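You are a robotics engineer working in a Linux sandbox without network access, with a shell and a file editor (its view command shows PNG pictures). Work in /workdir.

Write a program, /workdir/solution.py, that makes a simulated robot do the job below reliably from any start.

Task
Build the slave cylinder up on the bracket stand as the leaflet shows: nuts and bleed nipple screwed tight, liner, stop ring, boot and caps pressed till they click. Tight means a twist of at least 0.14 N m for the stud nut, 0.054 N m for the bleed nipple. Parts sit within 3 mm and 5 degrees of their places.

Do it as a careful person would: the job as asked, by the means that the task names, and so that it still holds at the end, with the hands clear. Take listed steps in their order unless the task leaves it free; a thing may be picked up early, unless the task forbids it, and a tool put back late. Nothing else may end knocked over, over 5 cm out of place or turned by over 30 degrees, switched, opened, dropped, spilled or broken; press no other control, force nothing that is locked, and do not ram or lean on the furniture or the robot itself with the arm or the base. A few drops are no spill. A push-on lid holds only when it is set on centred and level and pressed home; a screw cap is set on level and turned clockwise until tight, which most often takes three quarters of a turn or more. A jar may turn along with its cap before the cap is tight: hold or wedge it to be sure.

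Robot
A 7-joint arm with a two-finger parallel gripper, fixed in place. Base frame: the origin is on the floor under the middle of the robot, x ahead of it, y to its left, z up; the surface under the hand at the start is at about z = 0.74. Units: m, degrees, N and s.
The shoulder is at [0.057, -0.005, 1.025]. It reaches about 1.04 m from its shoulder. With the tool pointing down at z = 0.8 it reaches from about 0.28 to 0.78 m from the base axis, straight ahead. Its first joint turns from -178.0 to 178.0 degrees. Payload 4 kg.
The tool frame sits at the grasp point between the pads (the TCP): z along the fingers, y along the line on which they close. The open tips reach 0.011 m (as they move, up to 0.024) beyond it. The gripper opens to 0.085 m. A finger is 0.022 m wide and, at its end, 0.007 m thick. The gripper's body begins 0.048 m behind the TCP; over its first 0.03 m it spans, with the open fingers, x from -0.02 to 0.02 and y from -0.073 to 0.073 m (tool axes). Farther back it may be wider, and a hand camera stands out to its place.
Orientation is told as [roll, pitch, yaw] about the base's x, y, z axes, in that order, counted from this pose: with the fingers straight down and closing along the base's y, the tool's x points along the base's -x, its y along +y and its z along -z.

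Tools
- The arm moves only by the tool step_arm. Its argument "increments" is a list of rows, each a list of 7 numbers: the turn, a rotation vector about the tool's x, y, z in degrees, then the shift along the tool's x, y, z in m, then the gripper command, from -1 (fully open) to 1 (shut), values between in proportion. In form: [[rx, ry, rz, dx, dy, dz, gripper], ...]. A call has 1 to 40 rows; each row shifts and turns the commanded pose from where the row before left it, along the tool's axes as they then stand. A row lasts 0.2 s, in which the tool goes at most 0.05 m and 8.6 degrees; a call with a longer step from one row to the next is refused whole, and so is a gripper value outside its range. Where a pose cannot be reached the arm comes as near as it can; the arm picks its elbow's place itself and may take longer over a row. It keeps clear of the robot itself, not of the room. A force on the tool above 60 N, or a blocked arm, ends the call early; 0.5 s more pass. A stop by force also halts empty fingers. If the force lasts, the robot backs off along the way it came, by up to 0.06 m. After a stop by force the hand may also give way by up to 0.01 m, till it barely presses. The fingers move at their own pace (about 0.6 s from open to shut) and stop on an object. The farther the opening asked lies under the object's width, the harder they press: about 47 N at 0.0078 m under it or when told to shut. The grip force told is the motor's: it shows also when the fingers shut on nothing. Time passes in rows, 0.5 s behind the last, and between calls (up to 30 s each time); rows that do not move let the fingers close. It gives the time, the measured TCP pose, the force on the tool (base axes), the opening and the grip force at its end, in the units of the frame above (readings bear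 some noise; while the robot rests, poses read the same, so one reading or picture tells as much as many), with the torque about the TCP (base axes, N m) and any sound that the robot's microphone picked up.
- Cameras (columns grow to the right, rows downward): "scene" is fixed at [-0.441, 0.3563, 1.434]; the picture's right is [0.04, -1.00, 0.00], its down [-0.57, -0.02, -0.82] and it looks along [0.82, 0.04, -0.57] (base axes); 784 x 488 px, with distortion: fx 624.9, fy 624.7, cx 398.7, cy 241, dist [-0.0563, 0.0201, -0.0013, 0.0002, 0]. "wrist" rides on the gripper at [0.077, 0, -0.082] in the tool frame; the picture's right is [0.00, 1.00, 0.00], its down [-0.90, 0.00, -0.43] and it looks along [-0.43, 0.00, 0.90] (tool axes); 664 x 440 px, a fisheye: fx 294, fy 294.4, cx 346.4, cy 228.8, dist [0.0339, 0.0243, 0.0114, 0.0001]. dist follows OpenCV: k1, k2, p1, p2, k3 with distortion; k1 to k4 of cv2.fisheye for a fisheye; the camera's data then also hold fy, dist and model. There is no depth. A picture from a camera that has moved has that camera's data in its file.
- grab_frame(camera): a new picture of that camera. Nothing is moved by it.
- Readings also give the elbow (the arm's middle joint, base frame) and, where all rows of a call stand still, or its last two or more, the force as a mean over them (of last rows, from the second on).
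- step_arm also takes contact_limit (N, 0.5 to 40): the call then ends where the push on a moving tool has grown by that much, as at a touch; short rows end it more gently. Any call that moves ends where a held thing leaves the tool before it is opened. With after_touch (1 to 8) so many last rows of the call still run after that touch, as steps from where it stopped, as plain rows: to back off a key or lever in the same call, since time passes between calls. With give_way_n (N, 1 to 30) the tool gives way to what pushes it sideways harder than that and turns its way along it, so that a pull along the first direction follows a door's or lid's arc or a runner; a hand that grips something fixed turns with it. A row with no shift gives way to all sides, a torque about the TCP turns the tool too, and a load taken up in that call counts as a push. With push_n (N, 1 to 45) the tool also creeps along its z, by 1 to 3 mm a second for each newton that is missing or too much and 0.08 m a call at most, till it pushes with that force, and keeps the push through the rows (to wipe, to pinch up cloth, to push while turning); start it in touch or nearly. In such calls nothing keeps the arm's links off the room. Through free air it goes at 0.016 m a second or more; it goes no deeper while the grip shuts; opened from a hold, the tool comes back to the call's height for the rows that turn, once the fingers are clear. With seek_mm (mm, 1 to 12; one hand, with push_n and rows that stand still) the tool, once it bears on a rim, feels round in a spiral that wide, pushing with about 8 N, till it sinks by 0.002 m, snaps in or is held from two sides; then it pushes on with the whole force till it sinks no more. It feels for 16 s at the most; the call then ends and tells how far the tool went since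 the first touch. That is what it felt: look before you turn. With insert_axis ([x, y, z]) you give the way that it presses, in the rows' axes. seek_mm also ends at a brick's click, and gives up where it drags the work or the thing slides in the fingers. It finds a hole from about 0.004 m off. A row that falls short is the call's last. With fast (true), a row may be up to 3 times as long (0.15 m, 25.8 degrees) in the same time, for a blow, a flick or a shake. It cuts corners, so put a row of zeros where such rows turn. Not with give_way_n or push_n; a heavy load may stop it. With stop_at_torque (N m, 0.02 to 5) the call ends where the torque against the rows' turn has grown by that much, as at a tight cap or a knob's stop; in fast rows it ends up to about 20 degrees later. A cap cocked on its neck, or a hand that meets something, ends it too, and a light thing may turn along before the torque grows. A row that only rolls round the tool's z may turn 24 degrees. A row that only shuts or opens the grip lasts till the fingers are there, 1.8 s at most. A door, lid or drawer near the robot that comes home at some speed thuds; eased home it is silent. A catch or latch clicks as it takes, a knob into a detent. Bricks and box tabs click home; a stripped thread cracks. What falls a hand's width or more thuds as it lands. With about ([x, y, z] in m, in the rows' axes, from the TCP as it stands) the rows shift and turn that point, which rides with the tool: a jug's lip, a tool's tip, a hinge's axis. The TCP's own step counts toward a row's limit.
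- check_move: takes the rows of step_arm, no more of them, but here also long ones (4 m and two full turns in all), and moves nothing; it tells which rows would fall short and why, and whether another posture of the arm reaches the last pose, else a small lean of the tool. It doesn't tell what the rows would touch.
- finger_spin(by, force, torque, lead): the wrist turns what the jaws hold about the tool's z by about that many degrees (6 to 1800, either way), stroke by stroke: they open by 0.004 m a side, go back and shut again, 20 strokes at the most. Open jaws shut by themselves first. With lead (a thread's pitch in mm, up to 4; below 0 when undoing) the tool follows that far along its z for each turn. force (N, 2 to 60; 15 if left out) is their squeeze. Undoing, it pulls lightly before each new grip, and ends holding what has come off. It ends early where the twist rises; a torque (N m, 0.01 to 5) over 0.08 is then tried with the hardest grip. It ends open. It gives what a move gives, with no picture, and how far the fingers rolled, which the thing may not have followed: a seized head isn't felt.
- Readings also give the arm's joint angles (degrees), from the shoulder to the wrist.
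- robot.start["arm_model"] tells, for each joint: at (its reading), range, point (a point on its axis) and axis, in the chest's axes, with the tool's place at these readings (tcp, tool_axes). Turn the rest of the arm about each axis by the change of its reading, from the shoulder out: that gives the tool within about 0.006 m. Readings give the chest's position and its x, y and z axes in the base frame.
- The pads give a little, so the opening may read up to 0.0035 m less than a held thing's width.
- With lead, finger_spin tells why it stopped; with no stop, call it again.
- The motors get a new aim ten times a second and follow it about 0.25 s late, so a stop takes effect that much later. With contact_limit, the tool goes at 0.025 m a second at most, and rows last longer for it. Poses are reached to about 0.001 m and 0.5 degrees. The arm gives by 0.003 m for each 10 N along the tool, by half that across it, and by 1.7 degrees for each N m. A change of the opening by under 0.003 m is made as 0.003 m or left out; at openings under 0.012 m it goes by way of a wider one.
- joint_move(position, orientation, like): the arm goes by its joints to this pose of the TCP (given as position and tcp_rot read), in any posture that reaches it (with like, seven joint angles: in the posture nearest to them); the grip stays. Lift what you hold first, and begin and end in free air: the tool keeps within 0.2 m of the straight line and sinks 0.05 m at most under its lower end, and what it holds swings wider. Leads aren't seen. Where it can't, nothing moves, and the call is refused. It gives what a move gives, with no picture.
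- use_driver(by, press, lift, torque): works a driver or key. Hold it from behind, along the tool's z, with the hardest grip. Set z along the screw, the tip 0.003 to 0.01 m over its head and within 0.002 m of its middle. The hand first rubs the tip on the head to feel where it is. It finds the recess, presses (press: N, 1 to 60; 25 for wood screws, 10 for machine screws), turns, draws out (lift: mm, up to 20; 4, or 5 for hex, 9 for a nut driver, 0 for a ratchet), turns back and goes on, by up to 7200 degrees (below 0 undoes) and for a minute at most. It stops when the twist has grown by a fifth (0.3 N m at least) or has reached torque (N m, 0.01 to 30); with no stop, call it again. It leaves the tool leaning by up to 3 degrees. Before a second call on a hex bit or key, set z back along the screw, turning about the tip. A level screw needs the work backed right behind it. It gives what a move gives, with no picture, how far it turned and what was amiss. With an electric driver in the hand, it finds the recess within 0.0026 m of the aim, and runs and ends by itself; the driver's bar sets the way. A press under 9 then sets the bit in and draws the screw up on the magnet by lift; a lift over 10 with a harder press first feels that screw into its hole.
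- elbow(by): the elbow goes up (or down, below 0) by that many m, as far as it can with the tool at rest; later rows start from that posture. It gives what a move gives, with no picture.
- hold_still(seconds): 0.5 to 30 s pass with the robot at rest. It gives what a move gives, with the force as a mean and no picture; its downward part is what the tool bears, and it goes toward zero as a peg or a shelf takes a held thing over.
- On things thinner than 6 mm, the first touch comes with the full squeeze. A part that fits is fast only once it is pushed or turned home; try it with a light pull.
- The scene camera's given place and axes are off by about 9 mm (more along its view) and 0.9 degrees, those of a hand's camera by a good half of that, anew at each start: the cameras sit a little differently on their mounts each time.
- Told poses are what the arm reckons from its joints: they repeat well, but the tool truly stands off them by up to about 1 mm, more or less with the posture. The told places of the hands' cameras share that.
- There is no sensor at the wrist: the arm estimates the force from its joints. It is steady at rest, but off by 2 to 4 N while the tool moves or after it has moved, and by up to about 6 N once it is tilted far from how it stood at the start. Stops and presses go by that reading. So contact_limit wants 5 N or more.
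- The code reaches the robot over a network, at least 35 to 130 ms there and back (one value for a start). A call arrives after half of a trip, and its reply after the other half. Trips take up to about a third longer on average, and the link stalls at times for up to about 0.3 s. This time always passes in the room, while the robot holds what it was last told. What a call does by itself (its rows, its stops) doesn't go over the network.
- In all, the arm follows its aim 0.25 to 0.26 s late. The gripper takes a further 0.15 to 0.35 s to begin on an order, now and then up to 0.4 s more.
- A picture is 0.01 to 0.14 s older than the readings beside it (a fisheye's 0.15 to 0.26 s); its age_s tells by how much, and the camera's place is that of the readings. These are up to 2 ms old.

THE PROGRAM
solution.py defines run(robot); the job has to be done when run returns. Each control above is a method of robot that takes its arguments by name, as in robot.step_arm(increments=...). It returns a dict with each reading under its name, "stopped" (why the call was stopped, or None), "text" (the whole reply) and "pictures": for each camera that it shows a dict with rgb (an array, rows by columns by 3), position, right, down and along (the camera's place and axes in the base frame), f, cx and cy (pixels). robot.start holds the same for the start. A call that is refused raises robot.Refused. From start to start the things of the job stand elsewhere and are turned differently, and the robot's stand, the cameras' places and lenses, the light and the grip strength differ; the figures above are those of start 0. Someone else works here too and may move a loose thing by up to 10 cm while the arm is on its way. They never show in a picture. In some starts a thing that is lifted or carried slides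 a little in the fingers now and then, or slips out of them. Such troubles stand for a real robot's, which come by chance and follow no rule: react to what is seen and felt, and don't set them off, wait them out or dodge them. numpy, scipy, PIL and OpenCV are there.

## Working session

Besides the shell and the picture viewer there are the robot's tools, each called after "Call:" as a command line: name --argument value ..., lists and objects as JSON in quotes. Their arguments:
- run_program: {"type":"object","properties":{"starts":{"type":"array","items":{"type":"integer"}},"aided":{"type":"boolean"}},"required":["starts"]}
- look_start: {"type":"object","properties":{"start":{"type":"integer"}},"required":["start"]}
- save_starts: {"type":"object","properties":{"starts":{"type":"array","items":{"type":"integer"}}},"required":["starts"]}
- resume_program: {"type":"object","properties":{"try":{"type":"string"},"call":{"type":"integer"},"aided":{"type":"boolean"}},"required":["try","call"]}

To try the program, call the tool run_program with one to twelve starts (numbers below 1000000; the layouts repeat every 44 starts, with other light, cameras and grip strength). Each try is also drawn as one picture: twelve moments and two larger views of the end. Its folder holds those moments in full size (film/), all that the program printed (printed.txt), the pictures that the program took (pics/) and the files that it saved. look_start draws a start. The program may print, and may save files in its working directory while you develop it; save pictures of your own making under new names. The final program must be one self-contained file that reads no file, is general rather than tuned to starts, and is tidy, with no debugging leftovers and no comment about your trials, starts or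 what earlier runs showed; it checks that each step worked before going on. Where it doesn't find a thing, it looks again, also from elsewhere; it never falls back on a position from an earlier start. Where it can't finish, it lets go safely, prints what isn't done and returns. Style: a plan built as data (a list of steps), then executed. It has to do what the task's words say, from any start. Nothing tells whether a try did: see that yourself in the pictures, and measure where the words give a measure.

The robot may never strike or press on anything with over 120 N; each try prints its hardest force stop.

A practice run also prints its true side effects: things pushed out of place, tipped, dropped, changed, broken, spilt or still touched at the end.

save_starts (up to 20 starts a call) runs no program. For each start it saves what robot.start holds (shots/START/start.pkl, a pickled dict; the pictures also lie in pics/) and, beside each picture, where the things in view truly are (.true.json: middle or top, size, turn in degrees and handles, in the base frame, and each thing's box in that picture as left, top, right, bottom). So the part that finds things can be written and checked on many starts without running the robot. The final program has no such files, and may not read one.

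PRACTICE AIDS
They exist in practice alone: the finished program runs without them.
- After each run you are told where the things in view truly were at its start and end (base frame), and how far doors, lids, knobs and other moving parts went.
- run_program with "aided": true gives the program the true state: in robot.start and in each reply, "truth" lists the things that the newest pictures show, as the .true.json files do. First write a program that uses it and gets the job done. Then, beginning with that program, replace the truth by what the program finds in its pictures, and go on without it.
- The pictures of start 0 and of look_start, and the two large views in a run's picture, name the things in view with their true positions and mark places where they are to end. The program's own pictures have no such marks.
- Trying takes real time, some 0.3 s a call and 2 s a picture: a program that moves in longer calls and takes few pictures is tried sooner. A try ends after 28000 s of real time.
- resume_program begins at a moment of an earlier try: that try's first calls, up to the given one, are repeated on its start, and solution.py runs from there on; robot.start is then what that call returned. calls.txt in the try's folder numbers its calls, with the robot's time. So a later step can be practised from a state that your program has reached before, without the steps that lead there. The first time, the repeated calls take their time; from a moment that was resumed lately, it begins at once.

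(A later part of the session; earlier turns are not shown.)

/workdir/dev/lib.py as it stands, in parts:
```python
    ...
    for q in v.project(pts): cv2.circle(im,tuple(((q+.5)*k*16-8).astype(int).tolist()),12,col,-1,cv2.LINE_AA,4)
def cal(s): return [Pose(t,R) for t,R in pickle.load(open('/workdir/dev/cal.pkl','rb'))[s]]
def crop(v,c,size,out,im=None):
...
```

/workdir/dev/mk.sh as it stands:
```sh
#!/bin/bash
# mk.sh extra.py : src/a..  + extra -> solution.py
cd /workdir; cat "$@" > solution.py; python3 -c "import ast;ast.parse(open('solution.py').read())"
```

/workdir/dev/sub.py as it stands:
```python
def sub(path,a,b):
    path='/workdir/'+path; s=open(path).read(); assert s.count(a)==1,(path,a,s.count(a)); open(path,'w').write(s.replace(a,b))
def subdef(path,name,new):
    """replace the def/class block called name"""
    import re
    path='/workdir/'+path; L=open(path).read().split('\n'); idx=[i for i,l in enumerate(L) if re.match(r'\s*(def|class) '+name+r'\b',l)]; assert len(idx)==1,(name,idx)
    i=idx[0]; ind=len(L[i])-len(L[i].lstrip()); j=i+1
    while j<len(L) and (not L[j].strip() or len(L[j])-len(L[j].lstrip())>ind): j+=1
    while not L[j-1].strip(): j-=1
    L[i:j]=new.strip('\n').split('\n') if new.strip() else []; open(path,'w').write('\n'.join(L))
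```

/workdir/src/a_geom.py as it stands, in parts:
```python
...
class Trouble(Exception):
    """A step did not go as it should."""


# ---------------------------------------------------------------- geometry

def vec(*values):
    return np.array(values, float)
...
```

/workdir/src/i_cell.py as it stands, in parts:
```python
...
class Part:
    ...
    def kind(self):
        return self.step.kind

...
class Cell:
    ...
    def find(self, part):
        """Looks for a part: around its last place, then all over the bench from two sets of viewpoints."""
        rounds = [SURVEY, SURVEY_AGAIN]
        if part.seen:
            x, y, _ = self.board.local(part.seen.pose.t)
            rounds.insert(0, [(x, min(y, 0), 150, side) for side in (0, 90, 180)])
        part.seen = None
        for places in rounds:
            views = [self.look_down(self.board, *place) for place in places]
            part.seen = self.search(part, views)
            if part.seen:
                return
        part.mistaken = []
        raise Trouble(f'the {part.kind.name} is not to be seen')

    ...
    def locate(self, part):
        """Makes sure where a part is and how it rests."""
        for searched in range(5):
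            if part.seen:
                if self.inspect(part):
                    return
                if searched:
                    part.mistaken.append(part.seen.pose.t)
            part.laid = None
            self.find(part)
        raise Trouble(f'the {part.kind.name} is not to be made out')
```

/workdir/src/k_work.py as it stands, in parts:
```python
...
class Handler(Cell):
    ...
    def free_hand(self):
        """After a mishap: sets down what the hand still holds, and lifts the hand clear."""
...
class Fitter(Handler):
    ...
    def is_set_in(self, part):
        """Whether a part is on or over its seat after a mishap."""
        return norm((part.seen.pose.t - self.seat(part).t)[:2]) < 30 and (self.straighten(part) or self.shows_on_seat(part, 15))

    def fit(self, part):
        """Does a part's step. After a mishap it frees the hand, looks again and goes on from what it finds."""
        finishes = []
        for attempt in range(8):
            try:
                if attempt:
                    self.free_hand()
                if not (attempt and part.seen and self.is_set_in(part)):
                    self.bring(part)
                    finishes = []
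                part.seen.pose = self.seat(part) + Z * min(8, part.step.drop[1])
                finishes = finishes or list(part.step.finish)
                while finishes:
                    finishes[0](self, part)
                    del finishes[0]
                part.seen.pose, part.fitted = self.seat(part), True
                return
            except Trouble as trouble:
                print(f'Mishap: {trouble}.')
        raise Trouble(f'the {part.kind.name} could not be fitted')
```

Call:
resume_program --try "045_start5" --call 21 --aided true

```text
start 5: the program ran to its end; ended at 301 s after 121 calls; force stops 0; side effects: none; picture: runs/049_start5/film.png
truly, at the start (base frame, m): flange gasket middle [0.235, 0.663, 0.761], turned -45.0 degrees; cylinder barrel middle [0.241, 0.5, 0.793], turned -45.0 degrees; thick washer middle [0.156, 0.601, 0.761], turned -45.0 degrees; thick washer middle [0.191, 0.566, 0.761], turned -45.0 degrees; return spring middle [0.769, 0.182, 0.769], turned 76.0 degrees; cup seal middle [0.597, 0.269, 0.757], turned -9.0 degrees; cylinder piston middle [0.668, 0.212, 0.765], turned -119.0 degrees; clutch rod middle [0.707, 0.205, 0.789], turned -45.0 degrees; steel liner middle [0.315, 0.576, 0.76], turned -45.0 degrees; stud nut middle [0.117, 0.562, 0.763], turned -45.0 degrees; stud nut middle [0.152, 0.527, 0.763], turned -45.0 degrees; brass stop ring middle [0.61, 0.023, 0.756], turned 133.0 degrees; bleed nipple middle [0.564, 0.206, 0.758], turned 151.0 degrees; red dust cap middle [0.701, 0.036, 0.746], turned -132.0 degrees; rubber boot middle [0.723, 0.154, 0.77], turned 138.0 degrees; blue rod tip middle [0.756, 0.224, 0.76], turned 123.0 degrees
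truly, at the end (base frame, m): flange gasket middle [0.235, 0.663, 0.761], turned -45.0 degrees; cylinder barrel middle [0.241, 0.5, 0.793], turned -45.0 degrees; thick washer middle [0.156, 0.601, 0.761], turned -45.0 degrees; thick washer middle [0.191, 0.566, 0.761], turned -45.0 degrees; return spring middle [0.769, 0.182, 0.769], turned 76.0 degrees; cup seal middle [0.597, 0.269, 0.757], turned -9.0 degrees; cylinder piston middle [0.668, 0.212, 0.765], turned -119.0 degrees; clutch rod middle [0.504, 0.114, 0.756], turned 30.0 degrees; steel liner middle [0.315, 0.576, 0.76], turned -45.0 degrees; stud nut middle [0.117, 0.562, 0.763], turned -45.0 degrees; stud nut middle [0.152, 0.527, 0.763], turned -45.0 degrees; brass stop ring middle [0.61, 0.023, 0.756], turned 133.0 degrees; bleed nipple middle [0.564, 0.206, 0.758], turned 151.0 degrees; red dust cap middle [0.701, 0.036, 0.746], turned -132.0 degrees; rubber boot middle [0.407, 0.195, 0.769], turned 53.0 degrees; blue rod tip middle [0.756, 0.224, 0.76], turned 123.0 degrees
rod ['[ 275.5 -163.4    3.6] 90 30.0']
INHAND [-0.3  0.4  0.7] tilt 0/0
rod ['[ 275.5 -163.4    3.6] 90 30.0']
boot ['[ 149.6 -174.4   16.6] 116 53.0']
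INHAND [1.2 0.3 0.3] tilt 1/0
boot ['[ 149.6 -174.4   16.6] 116 53.0']
```

```bash
cd /workdir && cat > /tmp/e5.py <<'E'
import sys; sys.path.insert(0,'/workdir/dev')
from sub import *
K='src/k_work.py'; I='src/i_cell.py'
sub('src/a_geom.py','''    """A step did not go as it should."""
''','''    """A step did not go as it should."""


class Lost(Trouble):
    """A part was looked for everywhere in vain."""
''')
sub(I,"raise Trouble(f'the {part.kind.name} is not to be seen')","raise Lost(f'the {part.kind.name} is not to be seen')")
sub(I,"raise Trouble(f'the {part.kind.name} is not to be made out')","raise Lost(f'the {part.kind.name} is not to be made out')")
sub(K,'''        finishes = []
        for attempt in range(8):
            try:
                if attempt:
                    self.free_hand()
                if not (attempt and part.seen and self.is_set_in(part)):
''','''        finishes, mishaps = [], []
        while len(mishaps) < 8 and sum(isinstance(mishap, Lost) for mishap in mishaps) < 2:
            try:
                if mishaps:
                    self.free_hand()
                if not (mishaps and part.seen and self.is_set_in(part)):
''')
sub(K,'''                print(f'Mishap: {trouble}.')
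''','''                print(f'Mishap: {trouble}.')
                mishaps.append(trouble)
''')
E
python /tmp/e5.py; dev/mk.sh src/*.py dev/hook.py; python -m pyflakes solution.py 2>/dev/null | head; cat dev/L
```

```text
#!/bin/bash
# L run [n] : tail of the log
for r in ${1//,/ }; do echo "== $r"; grep -v -E "^ *[0-9]+ +[0-9]+ (fit|take|work_in) " /workdir/runs/$r/log.txt | sed -E 's/ +/ /g; s/cpu [0-9]+ //' | cut -c1-${3:-170} | tail -${2:-12}; done
```

Call:
run_program --starts '[16,18,19,21,23,25,29,30,34,35,41,42]' --aided true

```text
start 16: the program ran to its end; ended at 1709 s after 718 calls; force stops 0; side effects: none; picture: runs/050_start16/film.png
truly, at the start (base frame, m): flange gasket middle [0.164, 0.663, 0.761], turned -45.0 degrees; cylinder barrel middle [0.17, 0.5, 0.793], turned -45.0 degrees; thick washer middle [0.085, 0.601, 0.761], turned -45.0 degrees; thick washer middle [0.12, 0.566, 0.761], turned -45.0 degrees; return spring middle [0.514, 0.176, 0.769], turned 54.0 degrees; cup seal middle [0.499, 0.047, 0.757], turned -51.0 degrees; cylinder piston middle [0.675, 0.182, 0.765], turned -159.0 degrees; clutch rod middle [0.636, 0.205, 0.789], turned -45.0 degrees; steel liner middle [0.244, 0.576, 0.76], turned -45.0 degrees; stud nut middle [0.046, 0.562, 0.763], turned -45.0 degrees; stud nut middle [0.081, 0.527, 0.763], turned -45.0 degrees; brass stop ring middle [0.623, 0.275, 0.756], turned 41.0 degrees; bleed nipple middle [0.259, 0.259, 0.758], turned -41.0 degrees; rubber boot middle [0.491, 0.269, 0.77], turned -115.0 degrees; blue rod tip middle [0.537, 0.326, 0.76], turned 91.0 degrees; bracket stand middle [0.373, 0.401, 0.797], turned -45.0 degrees
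truly, at the end (base frame, m): cylinder barrel middle [0.417, 0.363, 0.81], turned -45.0 degrees; thick washer middle [0.441, 0.331, 0.83], turned -102.0 degrees; thick washer middle [0.385, 0.388, 0.83], turned -93.0 degrees; clutch rod middle [0.413, 0.361, 0.868], turned -17.0 degrees; steel liner middle [0.334, 0.44, 0.812], turned -117.0 degrees; stud nut middle [0.442, 0.332, 0.834], turned -113.0 degrees; stud nut middle [0.385, 0.388, 0.834], turned 66.0 degrees; bleed nipple middle [0.39, 0.338, 0.845], turned 149.0 degrees; red dust cap middle [0.39, 0.338, 0.856], turned -138.0 degrees; rubber boot middle [0.413, 0.362, 0.862], turned -65.0 degrees; blue rod tip middle [0.413, 0.361, 0.903], turned 112.0 degrees; bracket stand middle [0.373, 0.401, 0.797], turned -45.0 degrees; slave cylinder job board middle [0.329, 0.357, 0.758], turned -45.0 degrees; slave cylinder leaflet middle [0.533, 0.603, 0.873], turned -52.0 degrees; box spanner middle [0.056, 0.467, 0.812], turned -42.0 degrees
Mishap: the liner lies askew.
Mishap: a move was stopped: stopped in row 1: the held thing left the tool; the commanded pose is now the measured one.
Mishap: a move was stopped: the held thing left the tool; the commanded pose is now the measured one.
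Mishap: the piston is not gripped.
The slave cylinder is built.

start 18: the program ran to its end; ended at 1319 s after 510 calls; force stops 0; side effects: none; picture: runs/050_start18/film.png
truly, at the start (base frame, m): flange gasket middle [0.535, 0.403, 0.761], turned -90.0 degrees; cylinder barrel middle [0.424, 0.283, 0.793], turned -90.0 degrees; thick washer middle [0.435, 0.415, 0.761], turned -90.0 degrees; thick washer middle [0.435, 0.365, 0.761], turned -90.0 degrees; return spring middle [0.511, -0.114, 0.769], turned -177.0 degrees; cup seal middle [0.47, -0.313, 0.757], turned -150.0 degrees; cylinder piston middle [0.619, -0.169, 0.752], turned 89.0 degrees; clutch rod middle [0.545, -0.255, 0.789], turned -90.0 degrees; steel liner middle [0.53, 0.285, 0.76], turned -90.0 degrees; stud nut middle [0.38, 0.415, 0.763], turned -90.0 degrees; stud nut middle [0.38, 0.365, 0.763], turned -90.0 degrees; brass stop ring middle [0.481, -0.242, 0.756], turned 119.0 degrees; bleed nipple middle [0.59, -0.247, 0.758], turned 0.0 degrees; red dust cap middle [0.584, -0.109, 0.758], turned -147.0 degrees; rubber boot middle [0.547, -0.323, 0.77], turned -119.0 degrees; blue rod tip middle [0.589, -0.074, 0.76], turned -113.0 degrees
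truly, at the end (base frame, m): flange gasket middle [0.498, 0.012, 0.821], turned -90.0 degrees; cylinder barrel middle [0.501, 0.013, 0.81], turned -90.0 degrees; thick washer middle [0.497, -0.028, 0.83], turned -113.0 degrees; thick washer middle [0.497, 0.053, 0.83], turned -114.0 degrees; clutch rod middle [0.498, 0.015, 0.868], turned -111.0 degrees; steel liner middle [0.497, 0.125, 0.812], turned -115.0 degrees; stud nut middle [0.497, -0.028, 0.834], turned -161.0 degrees; stud nut middle [0.497, 0.052, 0.834], turned 17.0 degrees; bleed nipple middle [0.465, 0.014, 0.845], turned 105.0 degrees; red dust cap middle [0.465, 0.014, 0.856], turned -172.0 degrees; rubber boot middle [0.498, 0.015, 0.862], turned -113.0 degrees; blue rod tip middle [0.498, 0.015, 0.903], turned -138.0 degrees; bracket stand middle [0.497, 0.07, 0.797], turned -90.0 degrees; slave cylinder job board middle [0.435, 0.07, 0.758], turned -90.0 degrees; slave cylinder leaflet middle [0.736, 0.101, 0.873], turned -83.0 degrees; box spanner middle [0.32, 0.34, 0.812], turned -89.0 degrees
The slave cylinder is built.

start 19: the program ran to its end; ended at 1350 s after 512 calls; force stops 0; side effects: none; picture: runs/050_start19/film.png
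truly, at the start (base frame, m): flange gasket middle [0.27, 0.628, 0.761], turned -45.0 degrees; cylinder barrel middle [0.276, 0.464, 0.793], turned -45.0 degrees; thick washer middle [0.191, 0.566, 0.761], turned -45.0 degrees; thick washer middle [0.226, 0.53, 0.761], turned -45.0 degrees; return spring middle [0.768, 0.117, 0.769], turned -151.0 degrees; cup seal middle [0.614, 0.157, 0.757], turned -97.0 degrees; cylinder piston middle [0.689, -0.033, 0.752], turned -135.0 degrees; clutch rod middle [0.742, 0.17, 0.789], turned -45.0 degrees; steel liner middle [0.35, 0.541, 0.76], turned -45.0 degrees; stud nut middle [0.152, 0.527, 0.763], turned -45.0 degrees; stud nut middle [0.187, 0.491, 0.763], turned -45.0 degrees; brass stop ring middle [0.728, 0.225, 0.756], turned 147.0 degrees; bleed nipple middle [0.552, 0.039, 0.758], turned -114.0 degrees; red dust cap middle [0.729, 0.132, 0.758], turned 74.0 degrees; rubber boot middle [0.701, 0.055, 0.77], turned -162.0 degrees; blue rod tip middle [0.66, 0.216, 0.76], turned -88.0 degrees
truly, at the end (base frame, m): flange gasket middle [0.521, 0.325, 0.821], turned -45.0 degrees; cylinder barrel middle [0.523, 0.327, 0.81], turned -45.0 degrees; thick washer middle [0.549, 0.297, 0.83], turned -112.0 degrees; thick washer middle [0.492, 0.353, 0.83], turned -115.0 degrees; clutch rod middle [0.519, 0.327, 0.868], turned 87.0 degrees; steel liner middle [0.44, 0.405, 0.812], turned -115.0 degrees; stud nut middle [0.548, 0.296, 0.834], turned -118.0 degrees; stud nut middle [0.492, 0.353, 0.834], turned 57.0 degrees; bleed nipple middle [0.496, 0.303, 0.845], turned 163.0 degrees; red dust cap middle [0.496, 0.303, 0.856], turned 2.0 degrees; rubber boot middle [0.519, 0.326, 0.862], turned -141.0 degrees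; blue rod tip middle [0.519, 0.327, 0.903], turned -68.0 degrees; bracket stand middle [0.479, 0.366, 0.797], turned -45.0 degrees; slave cylinder job board middle [0.435, 0.322, 0.758], turned -45.0 degrees; slave cylinder leaflet middle [0.693, 0.503, 0.873], turned -40.0 degrees; box spanner middle [0.163, 0.431, 0.812], turned -45.0 degrees
The slave cylinder is built.

start 21: the program ran to its end; ended at 1293 s after 503 calls; force stops 0; side effects: none; picture: runs/050_start21/film.png
truly, at the start (base frame, m): flange gasket middle [0.235, 0.592, 0.761], turned -45.0 degrees; cylinder barrel middle [0.241, 0.429, 0.793], turned -45.0 degrees; thick washer middle [0.156, 0.53, 0.761], turned -45.0 degrees; thick washer middle [0.191, 0.495, 0.761], turned -45.0 degrees; return spring middle [0.769, 0.125, 0.769], turned -87.0 degrees; cup seal middle [0.652, 0.066, 0.757], turned -67.0 degrees; cylinder piston middle [0.744, 0.163, 0.765], turned -118.0 degrees; clutch rod middle [0.707, 0.134, 0.789], turned -45.0 degrees; steel liner middle [0.346, 0.506, 0.76], turned -118.0 degrees; stud nut middle [0.117, 0.491, 0.763], turned -45.0 degrees; stud nut middle [0.152, 0.456, 0.763], turned -45.0 degrees; brass stop ring middle [0.646, -0.001, 0.756], turned -109.0 degrees; bleed nipple middle [0.32, 0.204, 0.758], turned -35.0 degrees; rubber boot middle [0.636, 0.151, 0.77], turned -5.0 degrees; blue rod tip middle [0.642, 0.25, 0.76], turned -11.0 degrees; box spanner middle [0.127, 0.396, 0.812], turned -45.0 degrees
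truly, at the end (base frame, m): flange gasket middle [0.484, 0.289, 0.821], turned -45.0 degrees; cylinder barrel middle [0.487, 0.291, 0.81], turned -45.0 degrees; thick washer middle [0.513, 0.26, 0.83], turned -114.0 degrees; thick washer middle [0.456, 0.317, 0.83], turned -114.0 degrees; clutch rod middle [0.483, 0.29, 0.868], turned 161.0 degrees; steel liner middle [0.405, 0.369, 0.812], turned -99.0 degrees; stud nut middle [0.513, 0.261, 0.834], turned -117.0 degrees; stud nut middle [0.456, 0.317, 0.834], turned -116.0 degrees; bleed nipple middle [0.46, 0.267, 0.845], turned 162.0 degrees; red dust cap middle [0.46, 0.267, 0.856], turned -121.0 degrees; rubber boot middle [0.483, 0.29, 0.862], turned 44.0 degrees; blue rod tip middle [0.483, 0.29, 0.903], turned 10.0 degrees; bracket stand middle [0.443, 0.33, 0.797], turned -45.0 degrees; slave cylinder job board middle [0.4, 0.286, 0.758], turned -45.0 degrees; slave cylinder leaflet middle [0.553, 0.545, 0.873], turned -46.0 degrees; box spanner middle [0.127, 0.396, 0.812], turned -45.0 degrees
The slave cylinder is built.

start 23: the program ran to its end; ended at 1486 s after 562 calls; force stops 0; side effects: none; picture: runs/050_start23/film.png
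truly, at the start (base frame, m): flange gasket middle [0.27, 0.628, 0.761], turned -45.0 degrees; cylinder barrel middle [0.276, 0.464, 0.793], turned -45.0 degrees; thick washer middle [0.191, 0.566, 0.761], turned -45.0 degrees; thick washer middle [0.226, 0.53, 0.761], turned -45.0 degrees; return spring middle [0.647, 0.071, 0.769], turned -116.0 degrees; cup seal middle [0.72, 0.068, 0.757], turned -120.0 degrees; cylinder piston middle [0.744, 0.272, 0.752], turned 136.0 degrees; clutch rod middle [0.742, 0.17, 0.789], turned -45.0 degrees; steel liner middle [0.35, 0.541, 0.76], turned -45.0 degrees; stud nut middle [0.152, 0.527, 0.763], turned -45.0 degrees; stud nut middle [0.187, 0.491, 0.763], turned -45.0 degrees; brass stop ring middle [0.824, 0.154, 0.756], turned 147.0 degrees; bleed nipple middle [0.761, 0.114, 0.758], turned -10.0 degrees; red dust cap middle [0.754, 0.194, 0.758], turned 115.0 degrees; rubber boot middle [0.672, 0.172, 0.77], turned 80.0 degrees; blue rod tip middle [0.619, 0.006, 0.76], turned 171.0 degrees
truly, at the end (base frame, m): flange gasket middle [0.52, 0.323, 0.821], turned -45.0 degrees; cylinder barrel middle [0.522, 0.326, 0.81], turned -45.0 degrees; thick washer middle [0.547, 0.295, 0.83], turned -72.0 degrees; thick washer middle [0.491, 0.352, 0.83], turned -62.0 degrees; clutch rod middle [0.518, 0.324, 0.868], turned 101.0 degrees; steel liner middle [0.44, 0.404, 0.812], turned -115.0 degrees; stud nut middle [0.548, 0.295, 0.834], turned -114.0 degrees; stud nut middle [0.491, 0.352, 0.834], turned -118.0 degrees; bleed nipple middle [0.495, 0.301, 0.845], turned -177.0 degrees; red dust cap middle [0.495, 0.301, 0.856], turned 14.0 degrees; rubber boot middle [0.518, 0.325, 0.862], turned 130.0 degrees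; blue rod tip middle [0.518, 0.324, 0.903], turned -169.0 degrees; bracket stand middle [0.479, 0.365, 0.797], turned -45.0 degrees; slave cylinder job board middle [0.435, 0.321, 0.758], turned -45.0 degrees; slave cylinder leaflet middle [0.642, 0.543, 0.873], turned -52.0 degrees; box spanner middle [0.162, 0.431, 0.812], turned -43.0 degrees
The slave cylinder is built.

start 25: the program ran to its end; ended at 967 s after 376 calls; force stops 0; side effects: none; picture: runs/050_start25/film.png
truly, at the start (base frame, m): flange gasket middle [0.27, 0.628, 0.761], turned -45.0 degrees; cylinder barrel middle [0.276, 0.464, 0.793], turned -45.0 degrees; thick washer middle [0.191, 0.566, 0.761], turned -45.0 degrees; thick washer middle [0.226, 0.53, 0.761], turned -45.0 degrees; return spring middle [0.546, 0.078, 0.769], turned 6.0 degrees; cup seal middle [0.622, 0.175, 0.757], turned 138.0 degrees; cylinder piston middle [0.77, 0.258, 0.752], turned 131.0 degrees; clutch rod middle [0.742, 0.17, 0.789], turned -45.0 degrees; steel liner middle [0.35, 0.541, 0.76], turned -45.0 degrees; stud nut middle [0.152, 0.527, 0.763], turned -45.0 degrees; stud nut middle [0.187, 0.491, 0.763], turned -45.0 degrees; brass stop ring middle [0.708, 0.032, 0.756], turned 46.0 degrees; bleed nipple middle [0.644, 0.127, 0.758], turned 108.0 degrees; red dust cap middle [0.687, 0.276, 0.758], turned -136.0 degrees; rubber boot middle [0.626, 0.017, 0.77], turned 98.0 degrees; blue rod tip middle [0.757, 0.146, 0.76], turned 40.0 degrees
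truly, at the end (base frame, m): flange gasket middle [0.521, 0.324, 0.821], turned -45.0 degrees; cylinder barrel middle [0.523, 0.327, 0.81], turned -45.0 degrees; thick washer middle [0.548, 0.296, 0.83], turned -111.0 degrees; thick washer middle [0.491, 0.353, 0.83], turned -110.0 degrees; cylinder piston middle [0.519, 0.326, 0.832], turned -24.0 degrees; clutch rod middle [0.743, 0.17, 0.789], turned -45.0 degrees; steel liner middle [0.44, 0.405, 0.812], turned -115.0 degrees; stud nut middle [0.548, 0.296, 0.834], turned -119.0 degrees; stud nut middle [0.492, 0.353, 0.834], turned -118.0 degrees; brass stop ring middle [0.569, 0.284, 0.766], turned 67.0 degrees; bleed nipple middle [0.644, 0.127, 0.758], turned 108.0 degrees; red dust cap middle [0.687, 0.276, 0.758], turned -136.0 degrees; rubber boot middle [0.627, 0.017, 0.77], turned 99.0 degrees; blue rod tip middle [0.757, 0.146, 0.76], turned 41.0 degrees; bracket stand middle [0.479, 0.366, 0.797], turned -45.0 degrees; slave cylinder job board middle [0.435, 0.322, 0.758], turned -45.0 degrees
Mishap: a move was stopped: stopped in row 3: the held thing left the tool; the commanded pose is now the measured one.
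Mishap: a move was stopped: the held thing left the tool; the commanded pose is now the measured one.
Mishap: there is no place to look from.
Mishap: there is no place to look from.
Mishap: there is no place to look from.
Mishap: there is no place to look from.
Mishap: there is no place to look from.
Mishap: there is no place to look from.
Mishap: there is no place to look from.
Stopped: the stop ring could not be fitted.
Not fitted: stop ring, bleed nipple, red cap, rod, boot, blue tip

start 29: the program ran to its end; ended at 1465 s after 548 calls; force stops 0; side effects: none; picture: runs/050_start29/film.png
truly, at the start (base frame, m): flange gasket middle [0.199, 0.769, 0.761], turned -45.0 degrees; cylinder barrel middle [0.205, 0.606, 0.793], turned -45.0 degrees; thick washer middle [0.12, 0.707, 0.761], turned -45.0 degrees; thick washer middle [0.156, 0.672, 0.761], turned -45.0 degrees; return spring middle [0.508, 0.358, 0.769], turned 162.0 degrees; cup seal middle [0.739, 0.308, 0.757], turned -60.0 degrees; cylinder piston middle [0.546, 0.327, 0.765], turned -138.0 degrees; clutch rod middle [0.672, 0.311, 0.789], turned -45.0 degrees; steel liner middle [0.279, 0.682, 0.76], turned -45.0 degrees; stud nut middle [0.081, 0.668, 0.763], turned -45.0 degrees; stud nut middle [0.117, 0.633, 0.763], turned -45.0 degrees; brass stop ring middle [0.571, 0.25, 0.756], turned 94.0 degrees; bleed nipple middle [0.749, 0.253, 0.746], turned 155.0 degrees; red dust cap middle [0.712, 0.33, 0.758], turned 40.0 degrees; rubber boot middle [0.62, 0.133, 0.765], turned 177.0 degrees; blue rod tip middle [0.602, 0.301, 0.76], turned 93.0 degrees
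truly, at the end (base frame, m): flange gasket middle [0.45, 0.467, 0.821], turned -45.0 degrees; cylinder barrel middle [0.453, 0.469, 0.81], turned -45.0 degrees; thick washer middle [0.478, 0.438, 0.83], turned 38.0 degrees; thick washer middle [0.422, 0.495, 0.83], turned -115.0 degrees; clutch rod middle [0.449, 0.468, 0.868], turned 100.0 degrees; steel liner middle [0.37, 0.546, 0.812], turned 52.0 degrees; stud nut middle [0.478, 0.438, 0.834], turned 47.0 degrees; stud nut middle [0.421, 0.495, 0.834], turned 62.0 degrees; bleed nipple middle [0.426, 0.445, 0.845], turned -59.0 degrees; red dust cap middle [0.426, 0.445, 0.856], turned 155.0 degrees; rubber boot middle [0.449, 0.468, 0.862], turned -136.0 degrees; blue rod tip middle [0.449, 0.468, 0.903], turned 113.0 degrees; bracket stand middle [0.409, 0.508, 0.797], turned -45.0 degrees; slave cylinder job board middle [0.365, 0.464, 0.758], turned -45.0 degrees; slave cylinder leaflet middle [0.585, 0.628, 0.873], turned -45.0 degrees; box spanner middle [0.092, 0.573, 0.812], turned -45.0 degrees
Mishap: the liner does not click.
Mishap: the nut does not go in.
The slave cylinder is built.

start 30: the program ran to its end; ended at 1325 s after 521 calls; force stops 0; side effects: none; picture: runs/050_start30/film.png
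truly, at the start (base frame, m): flange gasket middle [0.199, 0.699, 0.761], turned -45.0 degrees; cylinder barrel middle [0.205, 0.535, 0.793], turned -45.0 degrees; thick washer middle [0.12, 0.636, 0.761], turned -45.0 degrees; thick washer middle [0.156, 0.601, 0.761], turned -45.0 degrees; return spring middle [0.597, 0.338, 0.769], turned 162.0 degrees; cup seal middle [0.542, 0.209, 0.757], turned -66.0 degrees; cylinder piston middle [0.581, 0.262, 0.765], turned -92.0 degrees; clutch rod middle [0.672, 0.24, 0.789], turned -45.0 degrees; steel liner middle [0.279, 0.612, 0.76], turned -45.0 degrees; stud nut middle [0.081, 0.598, 0.763], turned -45.0 degrees; stud nut middle [0.117, 0.562, 0.763], turned -45.0 degrees; brass stop ring middle [0.525, 0.047, 0.756], turned -144.0 degrees; bleed nipple middle [0.577, 0.063, 0.758], turned 1.0 degrees; red dust cap middle [0.564, 0.176, 0.758], turned -150.0 degrees; rubber boot middle [0.615, 0.109, 0.77], turned 87.0 degrees; blue rod tip middle [0.733, 0.313, 0.748], turned -42.0 degrees
truly, at the end (base frame, m): flange gasket middle [0.448, 0.395, 0.821], turned -46.0 degrees; cylinder barrel middle [0.451, 0.398, 0.81], turned -45.0 degrees; thick washer middle [0.42, 0.423, 0.83], turned -110.0 degrees; clutch rod middle [0.447, 0.397, 0.868], turned 138.0 degrees; steel liner middle [0.369, 0.475, 0.812], turned -114.0 degrees; stud nut middle [0.42, 0.423, 0.834], turned 65.0 degrees; bleed nipple middle [0.424, 0.373, 0.845], turned 117.0 degrees; red dust cap middle [0.424, 0.373, 0.856], turned -135.0 degrees; rubber boot middle [0.447, 0.396, 0.862], turned 138.0 degrees; blue rod tip middle [0.447, 0.396, 0.903], turned -31.0 degrees; bracket stand middle [0.408, 0.436, 0.797], turned -45.0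 degrees; slave cylinder job board middle [0.364, 0.392, 0.758], turned -45.0 degrees; slave cylinder leaflet middle [0.528, 0.666, 0.873], turned -47.0 degrees; box spanner middle [0.092, 0.502, 0.812], turned -45.0 degrees
Mishap: a move was stopped: the held thing left the tool; the commanded pose is now the measured one.
The slave cylinder is built.

start 34: the program ran to its end; ended at 1334 s after 511 calls; force stops 0; side effects: none; picture: runs/050_start34/film.png
truly, at the start (base frame, m): flange gasket middle [0.27, 0.699, 0.761], turned -45.0 degrees; cylinder barrel middle [0.276, 0.535, 0.793], turned -45.0 degrees; thick washer middle [0.191, 0.636, 0.761], turned -45.0 degrees; thick washer middle [0.226, 0.601, 0.761], turned -45.0 degrees; return spring middle [0.614, 0.344, 0.769], turned -2.0 degrees; cup seal middle [0.569, 0.067, 0.757], turned -58.0 degrees; cylinder piston middle [0.817, 0.165, 0.752], turned 42.0 degrees; clutch rod middle [0.742, 0.24, 0.789], turned -45.0 degrees; steel liner middle [0.35, 0.612, 0.76], turned -45.0 degrees; stud nut middle [0.152, 0.598, 0.763], turned -45.0 degrees; stud nut middle [0.187, 0.562, 0.763], turned -45.0 degrees; brass stop ring middle [0.7, 0.085, 0.753], turned -108.0 degrees; bleed nipple middle [0.56, 0.158, 0.758], turned 117.0 degrees; red dust cap middle [0.63, 0.053, 0.758], turned 180.0 degrees; rubber boot middle [0.634, 0.241, 0.77], turned -48.0 degrees; blue rod tip middle [0.67, 0.179, 0.76], turned 180.0 degrees
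truly, at the end (base frame, m): cylinder barrel middle [0.522, 0.398, 0.81], turned -45.0 degrees; thick washer middle [0.548, 0.366, 0.83], turned -108.0 degrees; thick washer middle [0.491, 0.423, 0.83], turned -93.0 degrees; clutch rod middle [0.519, 0.397, 0.868], turned -111.0 degrees; steel liner middle [0.44, 0.475, 0.812], turned -115.0 degrees; stud nut middle [0.548, 0.367, 0.834], turned -120.0 degrees; stud nut middle [0.492, 0.424, 0.834], turned -122.0 degrees; bleed nipple middle [0.495, 0.373, 0.845], turned -151.0 degrees; red dust cap middle [0.495, 0.373, 0.856], turned -159.0 degrees; rubber boot middle [0.519, 0.397, 0.862], turned 3.0 degrees; blue rod tip middle [0.519, 0.397, 0.903], turned -160.0 degrees; bracket stand middle [0.479, 0.436, 0.797], turned -45.0 degrees; slave cylinder job board middle [0.435, 0.393, 0.758], turned -45.0 degrees; slave cylinder leaflet middle [0.645, 0.59, 0.873], turned -46.0 degrees; box spanner middle [0.163, 0.502, 0.812], turned -43.0 degrees
The slave cylinder is built.

start 35: the program ran to its end; ended at 1340 s after 530 calls; force stops 0; side effects: none; picture: runs/050_start35/film.png
truly, at the start (base frame, m): flange gasket middle [0.164, 0.734, 0.761], turned -45.0 degrees; cylinder barrel middle [0.17, 0.57, 0.793], turned -45.0 degrees; thick washer middle [0.085, 0.672, 0.761], turned -45.0 degrees; thick washer middle [0.12, 0.636, 0.761], turned -45.0 degrees; return spring middle [0.627, 0.385, 0.752], turned 143.0 degrees; cup seal middle [0.622, 0.242, 0.757], turned -19.0 degrees; cylinder piston middle [0.482, 0.265, 0.765], turned -29.0 degrees; clutch rod middle [0.636, 0.276, 0.789], turned -45.0 degrees; steel liner middle [0.244, 0.647, 0.76], turned -45.0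 degrees; stud nut middle [0.046, 0.633, 0.763], turned -45.0 degrees; stud nut middle [0.081, 0.598, 0.763], turned -45.0 degrees; brass stop ring middle [0.507, 0.327, 0.756], turned 137.0 degrees; bleed nipple middle [0.636, 0.199, 0.758], turned 142.0 degrees; red dust cap middle [0.594, 0.208, 0.758], turned -139.0 degrees; rubber boot middle [0.478, 0.081, 0.77], turned 75.0 degrees; blue rod tip middle [0.67, 0.268, 0.76], turned 178.0 degrees
truly, at the end (base frame, m): cylinder barrel middle [0.415, 0.433, 0.81], turned -46.0 degrees; thick washer middle [0.441, 0.402, 0.83], turned -25.0 degrees; thick washer middle [0.385, 0.459, 0.83], turned -114.0 degrees; clutch rod middle [0.411, 0.431, 0.868], turned -24.0 degrees; steel liner middle [0.334, 0.51, 0.812], turned -118.0 degrees; stud nut middle [0.442, 0.402, 0.834], turned 72.0 degrees; stud nut middle [0.385, 0.459, 0.834], turned 73.0 degrees; bleed nipple middle [0.388, 0.408, 0.845], turned 147.0 degrees; red dust cap middle [0.388, 0.408, 0.856], turned -119.0 degrees; rubber boot middle [0.412, 0.432, 0.862], turned 126.0 degrees; blue rod tip middle [0.411, 0.431, 0.903], turned -163.0 degrees; bracket stand middle [0.372, 0.471, 0.797], turned -45.0 degrees; slave cylinder job board middle [0.329, 0.428, 0.758], turned -45.0 degrees; slave cylinder leaflet middle [0.547, 0.643, 0.873], turned -39.0 degrees; box spanner middle [0.056, 0.537, 0.812], turned -44.0 degrees
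The slave cylinder is built.

start 41: the program ran to its end; ended at 1527 s after 624 calls; force stops 0; side effects: none; picture: runs/050_start41/film.png
truly, at the start (base frame, m): flange gasket middle [0.164, 0.663, 0.761], turned -45.0 degrees; cylinder barrel middle [0.17, 0.5, 0.793], turned -45.0 degrees; thick washer middle [0.085, 0.601, 0.761], turned -45.0 degrees; thick washer middle [0.12, 0.566, 0.761], turned -45.0 degrees; return spring middle [0.641, 0.255, 0.769], turned -124.0 degrees; cup seal middle [0.596, 0.088, 0.757], turned -172.0 degrees; cylinder piston middle [0.59, 0.009, 0.752], turned -136.0 degrees; clutch rod middle [0.636, 0.205, 0.789], turned -45.0 degrees; steel liner middle [0.244, 0.576, 0.76], turned -45.0 degrees; stud nut middle [0.046, 0.562, 0.763], turned -45.0 degrees; stud nut middle [0.081, 0.527, 0.763], turned -45.0 degrees; brass stop ring middle [0.556, 0.276, 0.756], turned 144.0 degrees; bleed nipple middle [0.649, 0.082, 0.746], turned -62.0 degrees; red dust cap middle [0.385, 0.248, 0.758], turned -40.0 degrees; rubber boot middle [0.5, 0.078, 0.77], turned 91.0 degrees; blue rod tip middle [0.498, 0.198, 0.76], turned 80.0 degrees
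truly, at the end (base frame, m): flange gasket middle [0.414, 0.36, 0.821], turned -45.0 degrees; cylinder barrel middle [0.417, 0.363, 0.81], turned -45.0 degrees; thick washer middle [0.441, 0.332, 0.83], turned -111.0 degrees; thick washer middle [0.386, 0.388, 0.83], turned -109.0 degrees; clutch rod middle [0.413, 0.362, 0.868], turned -11.0 degrees; steel liner middle [0.334, 0.44, 0.812], turned -115.0 degrees; stud nut middle [0.442, 0.332, 0.834], turned -129.0 degrees; stud nut middle [0.386, 0.388, 0.834], turned 50.0 degrees; bleed nipple middle [0.39, 0.338, 0.845], turned 0.0 degrees; red dust cap middle [0.39, 0.338, 0.856], turned -18.0 degrees; rubber boot middle [0.413, 0.362, 0.862], turned 143.0 degrees; blue rod tip middle [0.413, 0.362, 0.903], turned 100.0 degrees; bracket stand middle [0.373, 0.401, 0.797], turned -45.0 degrees; slave cylinder job board middle [0.329, 0.357, 0.758], turned -45.0 degrees; slave cylinder leaflet middle [0.498, 0.608, 0.873], turned -43.0 degrees; box spanner middle [0.057, 0.467, 0.812], turned -45.0 degrees
Mishap: the liner lies askew.
The slave cylinder is built.

start 42: the program ran to its end; ended at 1368 s after 544 calls; force stops 0; side effects: none; picture: runs/050_start42/film.png
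truly, at the start (base frame, m): flange gasket middle [0.306, 0.663, 0.761], turned -45.0 degrees; cylinder barrel middle [0.311, 0.5, 0.793], turned -45.0 degrees; thick washer middle [0.226, 0.601, 0.761], turned -45.0 degrees; thick washer middle [0.262, 0.566, 0.761], turned -45.0 degrees; return spring middle [0.677, 0.23, 0.769], turned -9.0 degrees; cup seal middle [0.785, 0.277, 0.752], turned -153.0 degrees; cylinder piston middle [0.725, 0.187, 0.765], turned -10.0 degrees; clutch rod middle [0.778, 0.205, 0.789], turned -45.0 degrees; steel liner middle [0.394, 0.583, 0.76], turned -112.0 degrees; stud nut middle [0.187, 0.562, 0.763], turned -45.0 degrees; stud nut middle [0.223, 0.527, 0.763], turned -45.0 degrees; brass stop ring middle [0.682, 0.143, 0.756], turned -33.0 degrees; bleed nipple middle [0.571, 0.124, 0.758], turned -157.0 degrees; red dust cap middle [0.607, 0.248, 0.758], turned -16.0 degrees; rubber boot middle [0.619, 0.066, 0.77], turned 150.0 degrees; blue rod tip middle [0.7, 0.048, 0.76], turned 30.0 degrees
truly, at the end (base frame, m): flange gasket middle [0.556, 0.359, 0.821], turned -45.0 degrees; cylinder barrel middle [0.558, 0.362, 0.81], turned -45.0 degrees; thick washer middle [0.583, 0.331, 0.83], turned -112.0 degrees; clutch rod middle [0.554, 0.361, 0.868], turned -107.0 degrees; steel liner middle [0.475, 0.44, 0.812], turned 179.0 degrees; stud nut middle [0.583, 0.331, 0.834], turned -116.0 degrees; bleed nipple middle [0.53, 0.338, 0.845], turned -151.0 degrees; red dust cap middle [0.53, 0.338, 0.856], turned 2.0 degrees; rubber boot middle [0.554, 0.361, 0.862], turned -153.0 degrees; blue rod tip middle [0.554, 0.361, 0.903], turned 48.0 degrees; bracket stand middle [0.514, 0.401, 0.797], turned -45.0 degrees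; slave cylinder job board middle [0.47, 0.357, 0.758], turned -45.0 degrees; slave cylinder leaflet middle [0.679, 0.603, 0.873], turned -36.0 degrees; box spanner middle [0.198, 0.467, 0.812], turned -45.0 degrees
Mishap: a move was stopped: stopped in row 3: the held thing left the tool; the commanded pose is now the measured one.
The slave cylinder is built.
```

```bash
cd /workdir/dev; ./G 050_start25 "TROUBLE.*stop ring" 22 0 200; echo; ./G 050_start16 "set_in liner" 26 0 160
```

```text
360 TROUBLE set_in stop ring a move was stopped: the held thing left the tool; the commanded pose is now the measured one | tip [129.1 2.4 123.8] tilt 0 gap 20.7 sq 0 F [-3.2 3.1 0.1] ng left the tool
362 TROUBLE inspect stop ring there is no place to look from | tip [136.1 1. 128.6] tilt 1 gap 26.8 sq 0 F [-0.6 0.2 -0.7] p55 ['[427.2 -75.6 4.1] 0 46.0']
364 TROUBLE inspect stop ring there is no place to look from | tip [136.4 1.3 134.9] tilt 1 gap 32.9 sq 0 F [-0.9 -1.1 0.4] p55 ['[427.2 -75.6 4.1] 0 46.0']
366 TROUBLE inspect stop ring there is no place to look from | tip [136.2 1. 140.8] tilt 1 gap 38.8 sq 0 F [2. -1.5 0.3] p55 ['[427.2 -75.6 4.1] 0 46.0']
368 TROUBLE inspect stop ring there is no place to look from | tip [136.2 1. 146.] tilt 1 gap 44.8 sq 0 F [-0.1 1.6 -0.9] p55 ['[427.2 -75.6 4.1] 0 46.0']
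370 TROUBLE inspect stop ring there is no place to look from | tip [136.2 0.8 151.7] tilt 0 gap 50.7 sq 0 F [-0.5 0.4 -1.3] p55 ['[427.2 -75.6 4.1] 0 46.0']
372 TROUBLE inspect stop ring there is no place to look from | tip [136.5 1.1 158.1] tilt 1 gap 56.8 sq 0 F [-0.8 -0.9 0.2] p55 ['[427.2 -75.6 4.1] 0 46.0']
374 TROUBLE inspect stop ring there is no place to look from | tip [136.5 1.2 164.9] tilt 1 gap 62.9 sq 0 F [-2.1 -1.4 0.1] p55 ['[427.2 -75.6 4.1] 0 46.0']
374 TROUBLE fit stop ring the stop ring could not be fitted | tip [136.5 1.2 164.9] tilt 1 gap 62.9 sq 0 F [-2.1 -1.4 0.1] p55 ['[427.2 -75.6 4.1] 0 46.0']

62 set_in liner tip [-26.1 -3.8 90.8] tilt 0 gap 85.2 sq 0 F [0.6 -0.2 0.6] p13
68 lower short 19.1 tip [-25.6 -3.2 83.8] tilt 0 gap 65.2 sq 0 F [-0.8 0.3 2.4] STOP p13
69 lower short 15.3 tip [-25.2 -3. 84.] tilt 0 gap 65.2 sq 0 F [-2.4 1.3 2.1] STOP p13
80 lower short 15.4 tip [-25.5 -2.7 80.1] tilt 1 gap 65.2 sq 0 F [-1.9 -1.3 0.1] STOP p13
81 lower short 11.6 tip [-25.4 -2.9 80.4] tilt 0 gap 65.6 sq 1 F [-0.5 -0.5 1.2] STOP p13
87 ! step_arm stopped in row 1: the held thing left the tool; the commanded pose is now the measured one None
92 lower short 18.6 tip [-25.1 -3.1 83.3] tilt 0 gap 65.2 sq 0 F [-0.3 0.3 2.5] STOP p13
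93 lower short 14.4 tip [-25.2 -2.3 83.1] tilt 1 gap 65.2 sq 0 F [0.6 -0.4 1.1] STOP p13
106 lower short 17.9 tip [-25.5 -4. 82.7] tilt 0 gap 65.6 sq 1 F [-0.6 0.2 2.5] STOP p13
107 lower short 13.9 tip [-25.5 -4. 82.7] tilt 0 gap 65.6 sq 1 F [-0.4 0. 2.7] STOP p13
118 lower short 19.1 tip [-25.4 -3.5 83.8] tilt 0 gap 65.2 sq 0 F [1.9 -0.6 4.] STOP p13
119 lower short 14.9 tip [-25.3 -3.6 83.6] tilt 0 gap 65.2 sq 1 F [1.1 -1.1 3.2] STOP p13
131 lower short 14.7 tip [-25. -3.7 79.5] tilt 0 gap 65.6 sq 1 F [-0.2 -2. 2.9] STOP p13
132 lower short 10.7 tip [-25.1 -3.6 79.5] tilt 0 gap 65.6 sq 1 F [-0.5 -2.4 3.3] STOP p13
138 ! step_arm stopped in row 1: the held thing left the tool; the commanded pose is now the measured one None
145 TROUBLE level liner the liner lies askew | tip [-24.7 -2.6 102.2] tilt 1 gap 62.8 sq 0 F [0.4 0.7 2.6] p13 ['[-24. -2.7 98.2] 0 -115.0']
149 lower short 0.0 tip [-26.2 -4.3 75.7] tilt 0 gap 85.2 sq 0 F [0.2 -1.4 2.] p13
154 lower short 0.0 tip [-26.1 -3.2 76.7] tilt 0 gap 85.2 sq 0 F [1.2 1. 1.7] p13
156 straighten liner True p13
160 lower short 15.0 tip [-25.2 -3. 79.7] tilt 0 gap 65.2 sq 0 F [0.5 0. 3.3] STOP p13
161 lower short 10.5 tip [-25.1 -3. 79.3] tilt 0 gap 65.6 sq 0 F [1. 0.9 3.4] STOP p13
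172 lower short 17.3 tip [-25.4 -3.9 82.2] tilt 0 gap 66.0 sq 0 F [-0.2 2. 3.2] STOP p13
173 lower short 13.1 tip [-25.3 -4. 82.] tilt 0 gap 66.0 sq 0 F [0.6 0.8 2.1] STOP p13
185 lower short 16.4 tip [-25.6 -3.1 81.3] tilt 0 gap 66.0 sq 0 F [-0.7 -2.2 3.7] STOP p13
186 lower short 12.4 tip [-25.5 -3.2 81.3] tilt 0 gap 66.0 sq 0 F [-0.5 -1.7 2.3] STOP p13
193 ! step_arm None snap
198 lower short 4.0 tip [-25.4 -3.6 68.8] tilt 0 gap 65.6 sq 0 F [0.2 0. 2.8] STOP p13
```

```bash
cd /workdir/dev; ./G 050_start29 "tb liner" 24 0 160; echo; ./G 050_start41 "tb liner" 22 0 160
```

```text
59 tb liner True m 0.54 seat [-0. 0. 0.] INHAND [-0.4 0.2 -0.3] tilt 0/0 p13
63 lower short 0.0 tip [-25.6 -3.6 71.4] tilt 10 gap 79.2 sq 62 F [-1.5 -0.9 0.5] p13
63 work_in short 0.6 of 2.0 tip [-25.6 -3.6 71.4] tilt 10 gap 79.2 sq 62 F [-1.5 -0.9 0.5] p13
65 set_in liner tip [-24.5 -2.8 90.1] tilt 10 gap 85.2 sq 0 F [-0.3 -0.1 0.1] p13
70 lower short 4.4 tip [-25.5 -3.2 69.2] tilt 0 gap 65.1 sq 0 F [-0.4 -1.4 1.] STOP p13
71 level liner tip [-25.2 -4.1 102.9] tilt 0 gap 65.1 sq 0 F [1.2 -0.5 -1.8] p13
74 lower short 20.3 tip [-25.4 -3.4 69.1] tilt 0 gap 65.1 sq 0 F [1. 1.1 1.] STOP p13
87 ! step_arm stopped in row 2: the held thing left the tool; the commanded pose is now the measured one None
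88 push False short -0.7 F [0. 0.8 -0.2] p13
88 TROUBLE press liner the liner does not click | tip [-26. -3. 88.5] tilt 0 gap 63.9 sq 0 F [0. 0.8 -0.2] p13 ['[-25.1 -3.1 98.] 0 54.0']
93 lower short 0.0 tip [-25.5 -3.1 76.2] tilt 0 gap 85.2 sq 0 F [1.4 0.5 -0.6] p13
98 lower short 0.0 tip [-25.2 -3.2 76.4] tilt 0 gap 84.9 sq 0 F [0.5 -1.3 -1.4] p13
100 straighten liner False p13
102 tb liner True m 0.56 seat [-0. 0. 0.] p14
102 hos liner dz 1 q 1.08 true [-0.6 0.4 0.8] 0 p14
105 lower short 20.5 tip [-25.5 -3.3 69.3] tilt 0 gap 65.1 sq 0 F [0.1 -1.5 0.9] STOP p14
117 ! step_arm stopped in row 2: the held thing left the tool; the commanded pose is now the measured one snap
118 push True short 19.5 F [-1.4 0.9 0.6] p14
120 tb liner True m 0.62 seat [-0. 0. 0.] p15
120 hos liner dz -1 q 1.04 true [-0.5 1. -0.2] 0 p15
123 inspect barrel True standing [-186. -80. 41.2] tilt 0 q 0.42 lead 92 err [3.2 1.7 -0.2] 0 p16
123 grasp_for barrel skew0 cost 0.3 tilt 0->0 open 49 drop -0.5 p16
127 lower short 0.0 tip [-186. -80.6 65.5] tilt 0 gap 49.2 sq 0 F [2.2 0.3 0.2] p17
133 tb barrel True m 0.57 seat [-0. 0. -0.] INHAND [0.9 -0.6 -0.4] tilt 0/0 p18
137 lower short 0.0 tip [85.4 -3.4 81.1] tilt 0 gap 37.2 sq 53 F [-0.4 0.4 -2.7] p18

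57 tb liner True m 0.48 seat [-0. 0. 0.] INHAND [1. 0.3 0.3] tilt 0/0 p13
60 lower short 2.7 tip [-27.6 -3.3 70.4] tilt 0 gap 79.3 sq 41 F [-1.6 2.3 0.2] STOP p13
60 work_in short 1.6 of 1.9 tip [-27.6 -3.3 70.4] tilt 0 gap 79.3 sq 41 F [-1.6 2.3 0.2] STOP p13
62 set_in liner tip [-26.6 -3.8 90.9] tilt 0 gap 85.3 sq 0 F [-0.2 1.2 -0.2] p13
67 lower short 19.0 tip [-25.9 -3.3 83.8] tilt 0 gap 65.3 sq 0 F [-0.7 1.5 2.] STOP p13
68 lower short 15.0 tip [-25.7 -3.6 83.8] tilt 0 gap 65.3 sq 0 F [-1.9 1.3 2.3] STOP p13
80 lower short 15.2 tip [-25.3 -2.9 80.] tilt 0 gap 65.3 sq 0 F [-1.1 1.3 0.3] STOP p13
81 lower short 11.3 tip [-25.5 -2.2 80.] tilt 0 gap 65.3 sq 0 F [-0.6 1.6 -1.] STOP p13
88 ! step_arm stopped in row 1: the held thing left the tool; the commanded pose is now the measured one None
94 lower short 18.7 tip [-25.5 -2.8 83.2] tilt 0 gap 64.0 sq 0 F [-1.3 3.1 2.] STOP p13
95 lower short 14.6 tip [-25.4 -2.7 83.] tilt 0 gap 64.0 sq 0 F [-1.6 2.4 3.1] STOP p13
108 lower short 18.0 tip [-25.3 -3.6 82.5] tilt 0 gap 64.0 sq 1 F [-2.1 1.1 1.5] STOP p13
109 lower short 13.9 tip [-25.5 -3.5 82.4] tilt 0 gap 64.0 sq 0 F [-1.6 1.5 2.1] STOP p13
119 lower short 18.7 tip [-25.5 -3.7 83.2] tilt 0 gap 64.0 sq 0 F [-1. 0.3 1.2] STOP p13
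120 lower short 14.7 tip [-25.3 -3.7 83.2] tilt 0 gap 64.0 sq 0 F [-0.7 0.3 1.7] STOP p13
131 lower short 14.7 tip [-25.6 -2.6 79.1] tilt 0 gap 64.0 sq 0 F [-1.9 0.8 2.5] STOP p13
132 lower short 10.5 tip [-25.5 -3.4 79.] tilt 0 gap 64.0 sq 0 F [-1.3 0.9 2.3] STOP p13
139 TROUBLE level liner the liner lies askew | tip [-24.8 -3.7 103.] tilt 0 gap 64.0 sq 0 F [-1.6 1.4 -0.4] p13 ['[-24.8 -3.3 98.1] 0 -115.0']
143 lower short 0.0 tip [-25.8 -3.1 76.3] tilt 0 gap 85.3 sq 0 F [-0.5 1.1 3.5] p13
148 lower short 0.0 tip [-25.6 -3.3 75.9] tilt 0 gap 85.3 sq 0 F [-2.1 0.8 1.2] p13
150 straighten liner True p13
154 lower short 15.3 tip [-25.5 -3. 80.2] tilt 0 gap 65.5 sq 0 F [-1.1 0.9 0.5] STOP p13
155 lower short 11.3 tip [-25.6 -2.9 80.2] tilt 0 gap 65.5 sq 1 F [-1.7 1.9 -0.8] STOP p13
```

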